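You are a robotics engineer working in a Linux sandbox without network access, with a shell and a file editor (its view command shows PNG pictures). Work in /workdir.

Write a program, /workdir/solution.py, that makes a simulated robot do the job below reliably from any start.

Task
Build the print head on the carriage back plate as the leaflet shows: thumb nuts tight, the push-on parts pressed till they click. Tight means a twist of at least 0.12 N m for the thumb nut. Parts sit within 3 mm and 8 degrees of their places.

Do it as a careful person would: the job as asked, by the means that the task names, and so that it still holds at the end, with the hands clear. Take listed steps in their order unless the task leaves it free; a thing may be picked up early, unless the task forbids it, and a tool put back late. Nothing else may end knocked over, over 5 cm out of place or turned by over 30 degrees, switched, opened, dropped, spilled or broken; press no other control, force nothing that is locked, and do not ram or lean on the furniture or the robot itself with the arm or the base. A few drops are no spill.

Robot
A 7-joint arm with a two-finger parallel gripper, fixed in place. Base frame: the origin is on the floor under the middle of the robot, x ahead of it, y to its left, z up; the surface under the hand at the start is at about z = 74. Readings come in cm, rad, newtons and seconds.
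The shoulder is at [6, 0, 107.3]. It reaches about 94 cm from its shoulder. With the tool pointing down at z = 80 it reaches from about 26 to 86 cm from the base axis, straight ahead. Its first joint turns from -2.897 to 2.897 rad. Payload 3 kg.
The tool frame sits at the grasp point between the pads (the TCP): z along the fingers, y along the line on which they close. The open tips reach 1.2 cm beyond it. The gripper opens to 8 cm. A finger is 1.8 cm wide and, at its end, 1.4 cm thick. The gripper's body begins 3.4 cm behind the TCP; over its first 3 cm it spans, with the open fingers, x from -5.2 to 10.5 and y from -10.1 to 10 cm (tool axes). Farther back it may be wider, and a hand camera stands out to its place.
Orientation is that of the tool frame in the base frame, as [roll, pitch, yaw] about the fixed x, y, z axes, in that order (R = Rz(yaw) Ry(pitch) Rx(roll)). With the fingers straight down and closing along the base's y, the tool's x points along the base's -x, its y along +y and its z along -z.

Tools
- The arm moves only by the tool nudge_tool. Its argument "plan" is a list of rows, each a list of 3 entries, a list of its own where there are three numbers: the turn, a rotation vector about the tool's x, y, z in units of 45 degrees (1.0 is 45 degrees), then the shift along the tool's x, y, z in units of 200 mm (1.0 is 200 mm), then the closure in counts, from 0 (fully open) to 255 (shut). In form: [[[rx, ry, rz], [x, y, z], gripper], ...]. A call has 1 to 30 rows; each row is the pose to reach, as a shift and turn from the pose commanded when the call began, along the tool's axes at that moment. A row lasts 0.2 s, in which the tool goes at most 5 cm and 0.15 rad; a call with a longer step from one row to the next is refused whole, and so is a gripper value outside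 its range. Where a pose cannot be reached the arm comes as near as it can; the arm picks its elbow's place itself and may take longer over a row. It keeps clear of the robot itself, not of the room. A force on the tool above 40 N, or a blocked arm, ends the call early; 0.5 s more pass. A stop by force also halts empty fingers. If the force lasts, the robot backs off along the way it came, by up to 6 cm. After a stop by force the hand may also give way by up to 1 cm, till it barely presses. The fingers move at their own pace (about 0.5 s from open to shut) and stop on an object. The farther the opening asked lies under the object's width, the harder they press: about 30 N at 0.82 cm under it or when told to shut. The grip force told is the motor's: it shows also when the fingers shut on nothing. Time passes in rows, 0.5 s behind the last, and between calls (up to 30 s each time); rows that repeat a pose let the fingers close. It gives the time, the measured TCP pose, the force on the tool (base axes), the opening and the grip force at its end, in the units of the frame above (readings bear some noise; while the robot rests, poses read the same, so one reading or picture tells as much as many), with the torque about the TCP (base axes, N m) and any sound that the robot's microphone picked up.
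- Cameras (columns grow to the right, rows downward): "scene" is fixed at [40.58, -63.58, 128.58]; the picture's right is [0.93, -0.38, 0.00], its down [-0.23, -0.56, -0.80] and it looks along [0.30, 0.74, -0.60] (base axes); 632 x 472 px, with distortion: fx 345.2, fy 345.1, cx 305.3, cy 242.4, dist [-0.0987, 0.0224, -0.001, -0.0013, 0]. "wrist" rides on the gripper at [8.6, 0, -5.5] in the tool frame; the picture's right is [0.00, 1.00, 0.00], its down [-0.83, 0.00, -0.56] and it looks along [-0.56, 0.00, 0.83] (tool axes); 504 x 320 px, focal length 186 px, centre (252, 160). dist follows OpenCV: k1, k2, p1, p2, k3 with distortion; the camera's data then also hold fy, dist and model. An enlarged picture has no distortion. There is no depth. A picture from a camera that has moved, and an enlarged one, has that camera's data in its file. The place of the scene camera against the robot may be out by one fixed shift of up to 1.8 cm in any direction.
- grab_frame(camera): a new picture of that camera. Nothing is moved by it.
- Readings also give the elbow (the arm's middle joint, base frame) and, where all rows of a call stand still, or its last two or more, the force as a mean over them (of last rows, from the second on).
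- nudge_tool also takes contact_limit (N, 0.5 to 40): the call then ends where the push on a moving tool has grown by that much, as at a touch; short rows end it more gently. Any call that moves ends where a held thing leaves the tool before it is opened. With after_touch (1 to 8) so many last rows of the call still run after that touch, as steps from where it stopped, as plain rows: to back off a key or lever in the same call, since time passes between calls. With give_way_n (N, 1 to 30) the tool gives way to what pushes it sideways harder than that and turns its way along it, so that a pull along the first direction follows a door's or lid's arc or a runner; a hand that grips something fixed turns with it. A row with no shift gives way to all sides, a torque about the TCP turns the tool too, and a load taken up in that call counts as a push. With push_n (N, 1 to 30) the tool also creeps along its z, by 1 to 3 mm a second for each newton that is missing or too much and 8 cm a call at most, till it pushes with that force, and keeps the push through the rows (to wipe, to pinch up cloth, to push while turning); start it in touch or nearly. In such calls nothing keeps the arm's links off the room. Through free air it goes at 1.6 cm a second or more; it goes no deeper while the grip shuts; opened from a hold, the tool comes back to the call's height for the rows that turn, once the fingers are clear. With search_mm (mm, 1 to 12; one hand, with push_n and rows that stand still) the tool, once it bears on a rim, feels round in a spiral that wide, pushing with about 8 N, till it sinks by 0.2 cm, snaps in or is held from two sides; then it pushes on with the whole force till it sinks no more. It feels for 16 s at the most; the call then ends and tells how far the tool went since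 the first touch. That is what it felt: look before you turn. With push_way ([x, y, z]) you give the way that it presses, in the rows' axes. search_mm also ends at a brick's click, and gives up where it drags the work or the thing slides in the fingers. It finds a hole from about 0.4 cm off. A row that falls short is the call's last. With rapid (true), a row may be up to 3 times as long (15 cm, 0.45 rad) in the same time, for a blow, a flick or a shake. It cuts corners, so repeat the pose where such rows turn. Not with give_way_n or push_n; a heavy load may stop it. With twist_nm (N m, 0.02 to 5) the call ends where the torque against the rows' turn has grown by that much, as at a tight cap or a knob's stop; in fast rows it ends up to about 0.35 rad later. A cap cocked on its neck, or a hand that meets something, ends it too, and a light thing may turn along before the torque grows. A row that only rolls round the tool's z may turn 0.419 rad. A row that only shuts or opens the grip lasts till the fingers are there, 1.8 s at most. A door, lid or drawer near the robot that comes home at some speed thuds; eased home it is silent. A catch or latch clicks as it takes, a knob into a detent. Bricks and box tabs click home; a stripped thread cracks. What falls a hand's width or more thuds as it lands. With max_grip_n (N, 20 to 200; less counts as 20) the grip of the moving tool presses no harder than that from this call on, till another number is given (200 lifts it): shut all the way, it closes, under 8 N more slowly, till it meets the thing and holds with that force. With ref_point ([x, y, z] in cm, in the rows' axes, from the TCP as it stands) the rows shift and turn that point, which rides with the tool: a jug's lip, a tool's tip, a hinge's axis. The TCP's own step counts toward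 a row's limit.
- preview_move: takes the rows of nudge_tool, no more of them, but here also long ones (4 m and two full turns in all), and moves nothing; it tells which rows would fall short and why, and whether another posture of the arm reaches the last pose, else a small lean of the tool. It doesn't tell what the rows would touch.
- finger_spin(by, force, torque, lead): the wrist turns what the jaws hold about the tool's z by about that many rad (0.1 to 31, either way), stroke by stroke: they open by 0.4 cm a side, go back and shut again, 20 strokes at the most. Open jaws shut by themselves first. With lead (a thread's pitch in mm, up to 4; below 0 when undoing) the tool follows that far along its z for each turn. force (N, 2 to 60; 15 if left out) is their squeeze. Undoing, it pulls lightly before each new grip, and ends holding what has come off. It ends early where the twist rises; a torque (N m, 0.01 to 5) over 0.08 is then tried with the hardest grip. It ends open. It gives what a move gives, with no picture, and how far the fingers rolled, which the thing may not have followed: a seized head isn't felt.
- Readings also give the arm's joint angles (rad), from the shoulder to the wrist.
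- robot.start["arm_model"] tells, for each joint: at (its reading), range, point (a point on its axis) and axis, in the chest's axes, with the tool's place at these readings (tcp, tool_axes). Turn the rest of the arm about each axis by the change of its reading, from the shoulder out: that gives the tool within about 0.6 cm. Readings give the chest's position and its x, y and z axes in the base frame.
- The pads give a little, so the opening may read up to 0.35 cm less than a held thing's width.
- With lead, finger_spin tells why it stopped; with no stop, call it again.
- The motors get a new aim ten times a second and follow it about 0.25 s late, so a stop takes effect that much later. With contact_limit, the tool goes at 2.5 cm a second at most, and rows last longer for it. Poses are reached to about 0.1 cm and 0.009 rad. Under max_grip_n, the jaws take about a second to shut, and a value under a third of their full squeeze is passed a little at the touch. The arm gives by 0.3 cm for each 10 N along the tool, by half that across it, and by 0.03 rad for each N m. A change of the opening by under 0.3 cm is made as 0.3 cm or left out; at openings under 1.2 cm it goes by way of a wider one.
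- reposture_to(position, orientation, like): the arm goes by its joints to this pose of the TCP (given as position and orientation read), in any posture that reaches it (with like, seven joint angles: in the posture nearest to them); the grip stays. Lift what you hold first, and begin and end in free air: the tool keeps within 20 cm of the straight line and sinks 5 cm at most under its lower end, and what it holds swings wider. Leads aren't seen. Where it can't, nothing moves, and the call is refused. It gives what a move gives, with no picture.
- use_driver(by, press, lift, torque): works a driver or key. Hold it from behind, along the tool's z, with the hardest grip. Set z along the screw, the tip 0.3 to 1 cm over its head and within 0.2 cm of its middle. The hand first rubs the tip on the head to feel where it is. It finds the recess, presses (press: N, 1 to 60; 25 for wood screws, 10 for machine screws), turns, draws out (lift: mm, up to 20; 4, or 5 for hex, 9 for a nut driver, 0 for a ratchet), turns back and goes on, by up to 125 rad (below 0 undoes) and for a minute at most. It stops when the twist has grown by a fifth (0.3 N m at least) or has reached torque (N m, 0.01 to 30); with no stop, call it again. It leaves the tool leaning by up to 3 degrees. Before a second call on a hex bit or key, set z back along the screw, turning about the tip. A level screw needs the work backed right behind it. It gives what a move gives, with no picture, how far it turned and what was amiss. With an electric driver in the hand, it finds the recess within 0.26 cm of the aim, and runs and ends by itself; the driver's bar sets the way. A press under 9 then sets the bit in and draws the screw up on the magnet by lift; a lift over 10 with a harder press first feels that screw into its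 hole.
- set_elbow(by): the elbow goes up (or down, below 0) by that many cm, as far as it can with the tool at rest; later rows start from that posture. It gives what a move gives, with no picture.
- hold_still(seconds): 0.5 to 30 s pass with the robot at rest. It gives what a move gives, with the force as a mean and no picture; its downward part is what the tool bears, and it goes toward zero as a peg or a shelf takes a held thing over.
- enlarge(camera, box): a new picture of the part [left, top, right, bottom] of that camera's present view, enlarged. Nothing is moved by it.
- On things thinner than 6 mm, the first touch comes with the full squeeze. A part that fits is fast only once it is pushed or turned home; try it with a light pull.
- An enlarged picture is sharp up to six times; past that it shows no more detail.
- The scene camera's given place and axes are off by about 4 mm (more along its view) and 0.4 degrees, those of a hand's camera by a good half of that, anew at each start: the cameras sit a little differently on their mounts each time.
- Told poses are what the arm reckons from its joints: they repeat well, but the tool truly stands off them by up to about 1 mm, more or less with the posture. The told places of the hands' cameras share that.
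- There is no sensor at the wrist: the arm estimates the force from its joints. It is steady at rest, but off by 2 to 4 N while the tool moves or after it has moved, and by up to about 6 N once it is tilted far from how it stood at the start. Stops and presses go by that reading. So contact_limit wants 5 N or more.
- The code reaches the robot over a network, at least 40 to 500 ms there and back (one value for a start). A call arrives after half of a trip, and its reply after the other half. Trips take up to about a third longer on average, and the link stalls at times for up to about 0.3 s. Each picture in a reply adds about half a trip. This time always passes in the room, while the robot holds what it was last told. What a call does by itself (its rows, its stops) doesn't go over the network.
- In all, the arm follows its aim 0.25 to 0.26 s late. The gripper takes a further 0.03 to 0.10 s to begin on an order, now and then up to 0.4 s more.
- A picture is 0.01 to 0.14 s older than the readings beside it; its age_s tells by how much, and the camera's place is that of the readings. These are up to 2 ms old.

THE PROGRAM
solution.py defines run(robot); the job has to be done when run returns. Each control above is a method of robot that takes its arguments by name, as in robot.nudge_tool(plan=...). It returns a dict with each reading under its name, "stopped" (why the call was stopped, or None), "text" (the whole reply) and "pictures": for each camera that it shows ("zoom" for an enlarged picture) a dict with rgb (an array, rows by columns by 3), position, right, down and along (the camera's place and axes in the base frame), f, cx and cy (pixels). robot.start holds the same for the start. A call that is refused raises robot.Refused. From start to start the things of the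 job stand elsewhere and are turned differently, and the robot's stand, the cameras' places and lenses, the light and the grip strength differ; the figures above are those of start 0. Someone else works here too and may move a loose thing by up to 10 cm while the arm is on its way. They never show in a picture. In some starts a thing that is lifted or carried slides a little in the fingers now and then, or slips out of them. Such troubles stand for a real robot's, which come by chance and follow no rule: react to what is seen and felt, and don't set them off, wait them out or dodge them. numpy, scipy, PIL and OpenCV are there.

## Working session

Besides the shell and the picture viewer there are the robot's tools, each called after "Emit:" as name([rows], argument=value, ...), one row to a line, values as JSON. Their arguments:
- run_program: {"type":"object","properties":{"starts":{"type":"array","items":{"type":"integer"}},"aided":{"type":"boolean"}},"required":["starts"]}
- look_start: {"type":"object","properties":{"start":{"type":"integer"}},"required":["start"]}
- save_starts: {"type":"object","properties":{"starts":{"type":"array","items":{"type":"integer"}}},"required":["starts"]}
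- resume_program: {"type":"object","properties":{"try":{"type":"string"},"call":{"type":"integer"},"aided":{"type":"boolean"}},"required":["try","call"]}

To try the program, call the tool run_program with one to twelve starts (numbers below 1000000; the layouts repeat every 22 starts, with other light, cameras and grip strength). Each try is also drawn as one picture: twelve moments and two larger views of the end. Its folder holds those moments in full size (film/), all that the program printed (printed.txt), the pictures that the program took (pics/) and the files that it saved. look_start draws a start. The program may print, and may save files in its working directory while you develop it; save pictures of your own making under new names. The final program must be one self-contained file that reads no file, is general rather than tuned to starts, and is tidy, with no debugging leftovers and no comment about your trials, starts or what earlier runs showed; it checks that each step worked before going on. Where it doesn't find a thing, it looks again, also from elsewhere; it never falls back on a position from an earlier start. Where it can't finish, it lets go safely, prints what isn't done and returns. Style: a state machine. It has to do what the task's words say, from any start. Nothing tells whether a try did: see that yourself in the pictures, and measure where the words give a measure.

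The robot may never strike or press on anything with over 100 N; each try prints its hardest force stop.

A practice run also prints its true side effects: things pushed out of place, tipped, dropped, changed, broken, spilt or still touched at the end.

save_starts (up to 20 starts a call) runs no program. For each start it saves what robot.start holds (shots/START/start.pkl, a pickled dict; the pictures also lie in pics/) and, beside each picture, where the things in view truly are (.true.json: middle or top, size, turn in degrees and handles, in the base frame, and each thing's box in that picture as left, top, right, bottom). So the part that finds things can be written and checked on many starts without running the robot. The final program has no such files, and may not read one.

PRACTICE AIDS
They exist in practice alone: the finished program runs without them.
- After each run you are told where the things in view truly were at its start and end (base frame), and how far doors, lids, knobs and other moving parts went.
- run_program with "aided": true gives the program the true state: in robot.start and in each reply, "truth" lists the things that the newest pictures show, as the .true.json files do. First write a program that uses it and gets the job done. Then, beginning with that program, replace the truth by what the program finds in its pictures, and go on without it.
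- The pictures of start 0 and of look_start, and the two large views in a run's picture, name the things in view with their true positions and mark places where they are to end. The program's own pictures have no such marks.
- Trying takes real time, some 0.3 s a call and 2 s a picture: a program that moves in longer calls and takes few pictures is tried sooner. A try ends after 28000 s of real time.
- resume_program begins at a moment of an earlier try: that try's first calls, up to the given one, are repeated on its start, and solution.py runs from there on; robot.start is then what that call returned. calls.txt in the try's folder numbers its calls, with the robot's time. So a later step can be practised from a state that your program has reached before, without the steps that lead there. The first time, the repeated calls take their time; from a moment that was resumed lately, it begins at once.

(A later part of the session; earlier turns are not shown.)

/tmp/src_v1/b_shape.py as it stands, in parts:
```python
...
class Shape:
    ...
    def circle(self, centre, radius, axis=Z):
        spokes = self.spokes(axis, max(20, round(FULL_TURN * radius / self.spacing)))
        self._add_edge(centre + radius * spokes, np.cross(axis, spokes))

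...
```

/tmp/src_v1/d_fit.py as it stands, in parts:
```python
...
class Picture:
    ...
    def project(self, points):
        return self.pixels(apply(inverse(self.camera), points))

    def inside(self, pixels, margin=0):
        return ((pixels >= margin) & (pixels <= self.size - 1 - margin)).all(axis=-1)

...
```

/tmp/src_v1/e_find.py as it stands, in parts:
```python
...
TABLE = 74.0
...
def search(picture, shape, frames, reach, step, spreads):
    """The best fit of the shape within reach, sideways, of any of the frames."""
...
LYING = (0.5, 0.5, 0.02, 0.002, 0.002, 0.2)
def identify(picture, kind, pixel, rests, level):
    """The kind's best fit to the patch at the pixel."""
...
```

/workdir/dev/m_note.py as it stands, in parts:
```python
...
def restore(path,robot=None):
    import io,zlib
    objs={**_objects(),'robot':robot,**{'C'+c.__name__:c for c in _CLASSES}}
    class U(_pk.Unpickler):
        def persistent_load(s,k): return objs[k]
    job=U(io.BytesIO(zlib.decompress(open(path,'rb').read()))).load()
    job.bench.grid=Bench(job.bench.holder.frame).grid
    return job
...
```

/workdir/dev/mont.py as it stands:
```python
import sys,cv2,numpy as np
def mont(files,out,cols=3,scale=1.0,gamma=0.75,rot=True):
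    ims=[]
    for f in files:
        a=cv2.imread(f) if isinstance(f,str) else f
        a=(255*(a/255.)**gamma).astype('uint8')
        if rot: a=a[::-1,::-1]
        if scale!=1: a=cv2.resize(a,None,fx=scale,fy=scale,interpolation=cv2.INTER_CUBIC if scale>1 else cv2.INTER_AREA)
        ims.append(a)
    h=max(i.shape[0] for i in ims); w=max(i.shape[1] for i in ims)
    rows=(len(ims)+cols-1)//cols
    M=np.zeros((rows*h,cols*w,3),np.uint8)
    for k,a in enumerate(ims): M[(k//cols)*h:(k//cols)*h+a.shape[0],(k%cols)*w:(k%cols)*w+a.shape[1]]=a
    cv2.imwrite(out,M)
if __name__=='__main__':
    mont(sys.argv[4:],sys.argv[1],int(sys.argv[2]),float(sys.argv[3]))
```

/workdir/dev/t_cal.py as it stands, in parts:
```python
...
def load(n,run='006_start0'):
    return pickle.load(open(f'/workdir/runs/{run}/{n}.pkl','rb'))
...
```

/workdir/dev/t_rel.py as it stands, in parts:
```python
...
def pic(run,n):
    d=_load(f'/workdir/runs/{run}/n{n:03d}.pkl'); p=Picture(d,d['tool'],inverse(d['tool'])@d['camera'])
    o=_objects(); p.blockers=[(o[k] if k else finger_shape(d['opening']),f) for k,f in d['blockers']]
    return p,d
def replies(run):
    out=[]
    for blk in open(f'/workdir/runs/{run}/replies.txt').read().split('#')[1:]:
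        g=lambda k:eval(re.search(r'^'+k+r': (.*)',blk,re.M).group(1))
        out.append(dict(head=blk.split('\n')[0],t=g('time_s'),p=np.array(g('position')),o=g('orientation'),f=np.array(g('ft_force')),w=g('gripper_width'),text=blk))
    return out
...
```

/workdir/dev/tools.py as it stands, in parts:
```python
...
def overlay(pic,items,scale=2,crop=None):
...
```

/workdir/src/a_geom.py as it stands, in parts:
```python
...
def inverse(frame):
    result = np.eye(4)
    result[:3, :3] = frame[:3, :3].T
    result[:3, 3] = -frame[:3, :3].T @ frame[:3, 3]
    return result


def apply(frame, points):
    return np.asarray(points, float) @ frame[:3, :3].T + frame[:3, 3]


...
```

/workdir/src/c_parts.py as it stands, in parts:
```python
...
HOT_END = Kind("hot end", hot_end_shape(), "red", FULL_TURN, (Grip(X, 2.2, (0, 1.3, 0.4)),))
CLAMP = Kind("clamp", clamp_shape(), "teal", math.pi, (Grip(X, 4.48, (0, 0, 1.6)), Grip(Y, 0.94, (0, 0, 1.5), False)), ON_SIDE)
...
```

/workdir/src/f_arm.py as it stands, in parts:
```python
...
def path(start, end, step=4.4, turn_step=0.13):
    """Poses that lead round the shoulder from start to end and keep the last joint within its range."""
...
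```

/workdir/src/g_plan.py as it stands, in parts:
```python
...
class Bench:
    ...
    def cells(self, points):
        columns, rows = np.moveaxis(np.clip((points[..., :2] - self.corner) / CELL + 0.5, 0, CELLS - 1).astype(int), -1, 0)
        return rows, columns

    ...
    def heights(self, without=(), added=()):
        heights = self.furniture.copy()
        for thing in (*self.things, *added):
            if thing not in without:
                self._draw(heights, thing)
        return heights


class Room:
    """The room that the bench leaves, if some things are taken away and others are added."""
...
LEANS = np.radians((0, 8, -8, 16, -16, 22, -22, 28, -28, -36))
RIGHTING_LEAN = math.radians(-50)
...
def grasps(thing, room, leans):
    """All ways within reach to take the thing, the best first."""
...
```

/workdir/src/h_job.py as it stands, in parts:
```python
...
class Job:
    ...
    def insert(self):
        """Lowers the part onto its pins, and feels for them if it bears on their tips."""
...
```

```bash
cd /workdir
ls runs/016_start0/state* runs/016_start1/state* | tr '\n' ' '; cat > /tmp/t.py <<'E'
import sys,json; sys.path.insert(0,'/workdir/dev'); sys.argv=sys.argv[:1]
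exec(open('/workdir/dev/t_rel.py').read())
ims=[]
for run,n,kind in (('016_start0',29,HOT_END),('016_start0',29,CLAMP),('016_start1',271,CLAMP)):
    j=restore(f'/workdir/runs/{run}/state{n}.z'); b=j.bench
    t=[t for t in b.loose if t.kind is kind][0]
    room=Room(b,[t])
    print(run,kind.name,t.middle,[(round(g.heading,2),round(g.lean,2),round(float(g.room),2)) for g in grasps(t,room,LEANS)][:8])
    print('  right',[(round(g.heading,2),round(g.lean,2),round(float(g.room),2)) for g in grasps(t,room,[RIGHTING_LEAN])])
    room=Room(b,b.loose)
    print('  alone',[(round(g.heading,2),round(g.lean,2),round(float(g.room),2)) for g in grasps(t,room,LEANS)][:8])
    im=cv2.applyColorMap((np.sqrt(b.heights()/30)*255).astype('u1'),cv2.COLORMAP_TURBO)
    r,c=b.cells(t.middle); cv2.circle(im,(int(c),int(r)),16,(255,255,255))
    ims.append(cv2.resize(im[::-1][130:510,170:520],None,fx=1.5,fy=1.5))
cv2.imwrite('/tmp/m.png',np.hstack(ims))
E
python3 /tmp/t.py
```

```text
runs/016_start0/state109.z runs/016_start0/state124.z runs/016_start0/state139.z runs/016_start0/state156.z runs/016_start0/state170.z runs/016_start0/state186.z runs/016_start0/state202.z runs/016_start0/state215.z runs/016_start0/state235.z runs/016_start0/state249.z runs/016_start0/state262.z runs/016_start0/state29.z runs/016_start0/state292.z runs/016_start0/state309.z runs/016_start0/state44.z runs/016_start0/state58.z runs/016_start0/state78.z runs/016_start0/state92.z runs/016_start1/state104.z runs/016_start1/state121.z runs/016_start1/state136.z runs/016_start1/state151.z runs/016_start1/state168.z runs/016_start1/state183.z runs/016_start1/state198.z runs/016_start1/state213.z runs/016_start1/state228.z runs/016_start1/state241.z runs/016_start1/state257.z runs/016_start1/state271.z runs/016_start1/state30.z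 runs/016_start1/state41.z runs/016_start1/state59.z runs/016_start1/state74.z runs/016_start1/state90.z 016_start0 hot end [76.85  2.19 75.08] [(1.21, np.float64(0.49), -3.13), (1.21, np.float64(0.38), -3.6), (1.21, np.float64(0.28), -3.95), (1.21, np.float64(0.14), -4.48), (1.21, np.float64(0.0), -5.26), (1.21, np.float64(-0.14), -5.88), (1.21, np.float64(-0.28), -6.59), (1.21, np.float64(-0.38), -6.91)]
  right []
  alone [(1.21, np.float64(0.49), -3.13), (1.21, np.float64(0.38), -3.6), (1.21, np.float64(0.28), -3.95), (1.21, np.float64(0.14), -4.48), (1.21, np.float64(0.0), -5.26), (1.21, np.float64(-0.14), -5.88), (1.21, np.float64(-0.28), -6.59), (1.21, np.float64(-0.38), -6.91)]
016_start0 clamp [75.5  26.79 74.47] [(2.13, np.float64(-0.28), -0.54), (-1.01, np.float64(0.28), -0.54), (2.13, np.float64(-0.38), -0.59), (-1.01, np.float64(0.38), -0.59), (2.13, np.float64(-0.14), -0.97), (-1.01, np.float64(0.14), -0.97), (2.13, np.float64(-0.49), -0.85), (2.13, np.float64(-0.63), -0.91)]
  right [(2.13, -0.87, -1.23)]
  alone [(2.13, np.float64(-0.28), -0.54), (-1.01, np.float64(0.28), -0.54), (2.13, np.float64(-0.38), -0.59), (-1.01, np.float64(0.38), -0.59), (2.13, np.float64(-0.14), -0.97), (-1.01, np.float64(0.14), -0.97), (2.13, np.float64(-0.49), -0.85), (-1.01, np.float64(0.49), -0.85)]
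016_start1 clamp [76.95  9.36 74.47] [(1.01, np.float64(0.49), -1.67), (1.01, np.float64(0.38), -2.48), (1.01, np.float64(0.28), -3.0), (1.01, np.float64(0.14), -3.69), (1.01, np.float64(0.0), -4.47), (1.01, np.float64(-0.14), -5.43), (1.01, np.float64(-0.28), -6.14), (1.01, np.float64(-0.38), -6.46)]
  right []
  alone [(1.01, np.float64(0.49), -1.67), (1.01, np.float64(0.38), -2.48), (1.01, np.float64(0.28), -3.0), (1.01, np.float64(0.14), -3.69), (1.01, np.float64(0.0), -4.47), (1.01, np.float64(-0.14), -5.43), (1.01, np.float64(-0.28), -6.14), (1.01, np.float64(-0.38), -6.46)]
```

View /tmp/m.png

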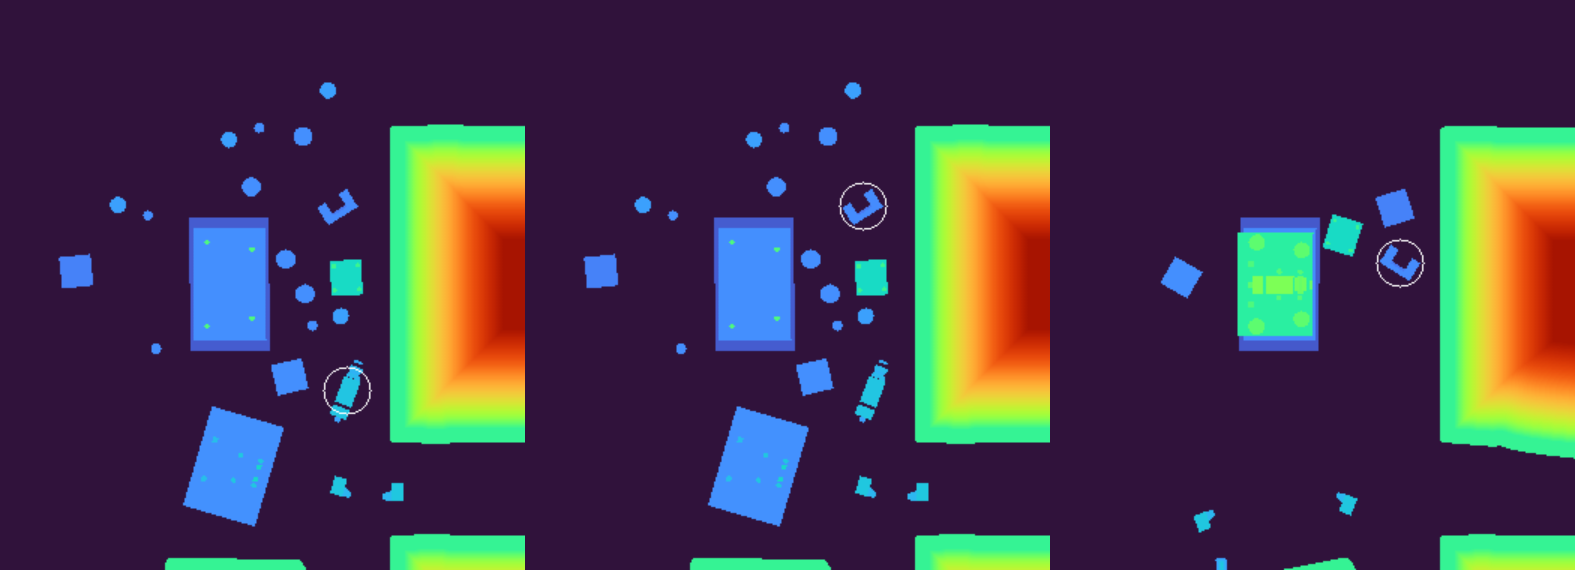

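```bash
cd /workdir; python3 - <<'E'
import json,glob,math,numpy as np
for s in range(20):
    T={}
    for f in glob.glob(f'shots/{s}/pics/*.true.json'):
        for t in json.load(open(f))['things']: T[(t['name'],tuple(t['centre']))]=t
    L=[t for t in T.values() if 'leaflet' in t['name']]; B=[t for t in T.values() if 'back plate' in t['name']]
    if s==0: print(L,B)
    print(s,len(T),len(L),len(B))
E
python3 dev/mont.py /tmp/m.png 2 1.3 runs/016_start0/n007.jpg runs/016_start0/n008.jpg
```

```text
[] []
0 16 0 0
1 16 0 0
2 16 0 0
3 15 0 0
4 16 0 0
5 16 0 0
6 16 0 0
7 16 0 0
8 16 0 0
9 16 0 0
10 16 0 0
11 16 0 0
12 16 0 0
13 16 0 0
14 16 0 0
15 16 0 0
16 16 0 0
17 16 0 0
18 16 0 0
19 16 0 0
```

View /tmp/m.png

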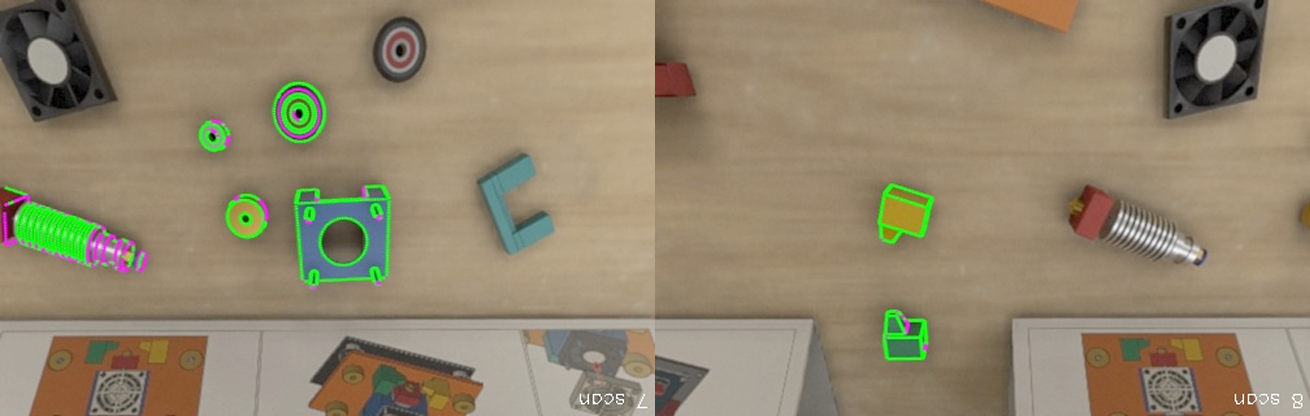

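View /workdir/start0/pics/000_scene.png

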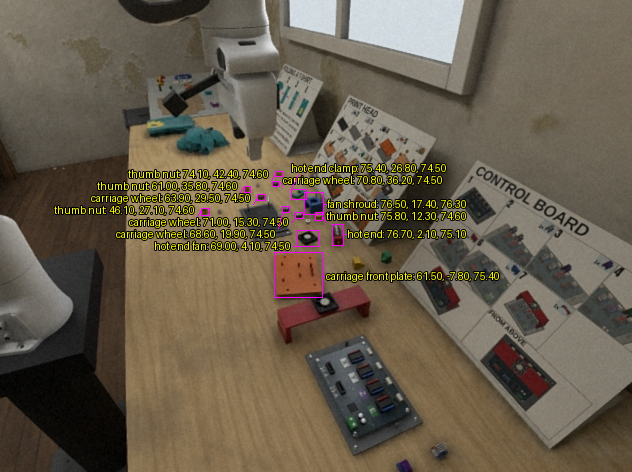

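```bash
cd /workdir; cat > /tmp/t.py <<'E'
import sys,json; sys.path.insert(0,'/workdir/dev'); sys.argv=sys.argv[:1]
exec(open('/workdir/dev/t_rel.py').read())
ims=[]
run='016_start1'
j=restore(f'/workdir/runs/{run}/state257.z'); H=[t for t in j.bench.loose if t.kind is HOT_END][0]
for n in (3,4,7,8):
    p,d=pic(run,n); p.blockers=[]
    f=search(p,HOT_END.shape,[H.frame],.6,.1,LYING)
    px=p.project(apply(H.frame,(0,-2.9,1.1)))
    t=identify(p,HOT_END,px,HOT_END.rests,TABLE)
    print(n,f.share,f.counts,'ident',t.share,t.middle,H.middle,p.inside(p.project(H.corners),2).mean())
    ims.append(overlay(p,[(HOT_END.shape,inverse(p.camera)@f.frame)],scale=1.5))
mont(ims,'/tmp/m.png',2,1,1)
E
python3 /tmp/t.py
```

```text
3 0.5594059405940595 [808] ident 0.5640362225097024 [68.04 -7.28 75.08] [68.23 -7.27 75.08] 0.66
4 0.5224867724867724 [756] ident 0.5336856010568032 [68.17 -7.3  75.08] [68.23 -7.27 75.08] 0.625
7 0.8948598130841121 [428] ident 0.7391304347826086 [64.68 -5.32 75.08] [68.23 -7.27 75.08] 0.67
8 0.8365817091454273 [667] ident 0.5588235294117647 [63.89 -6.83 75.08] [68.23 -7.27 75.08] 0.72
```

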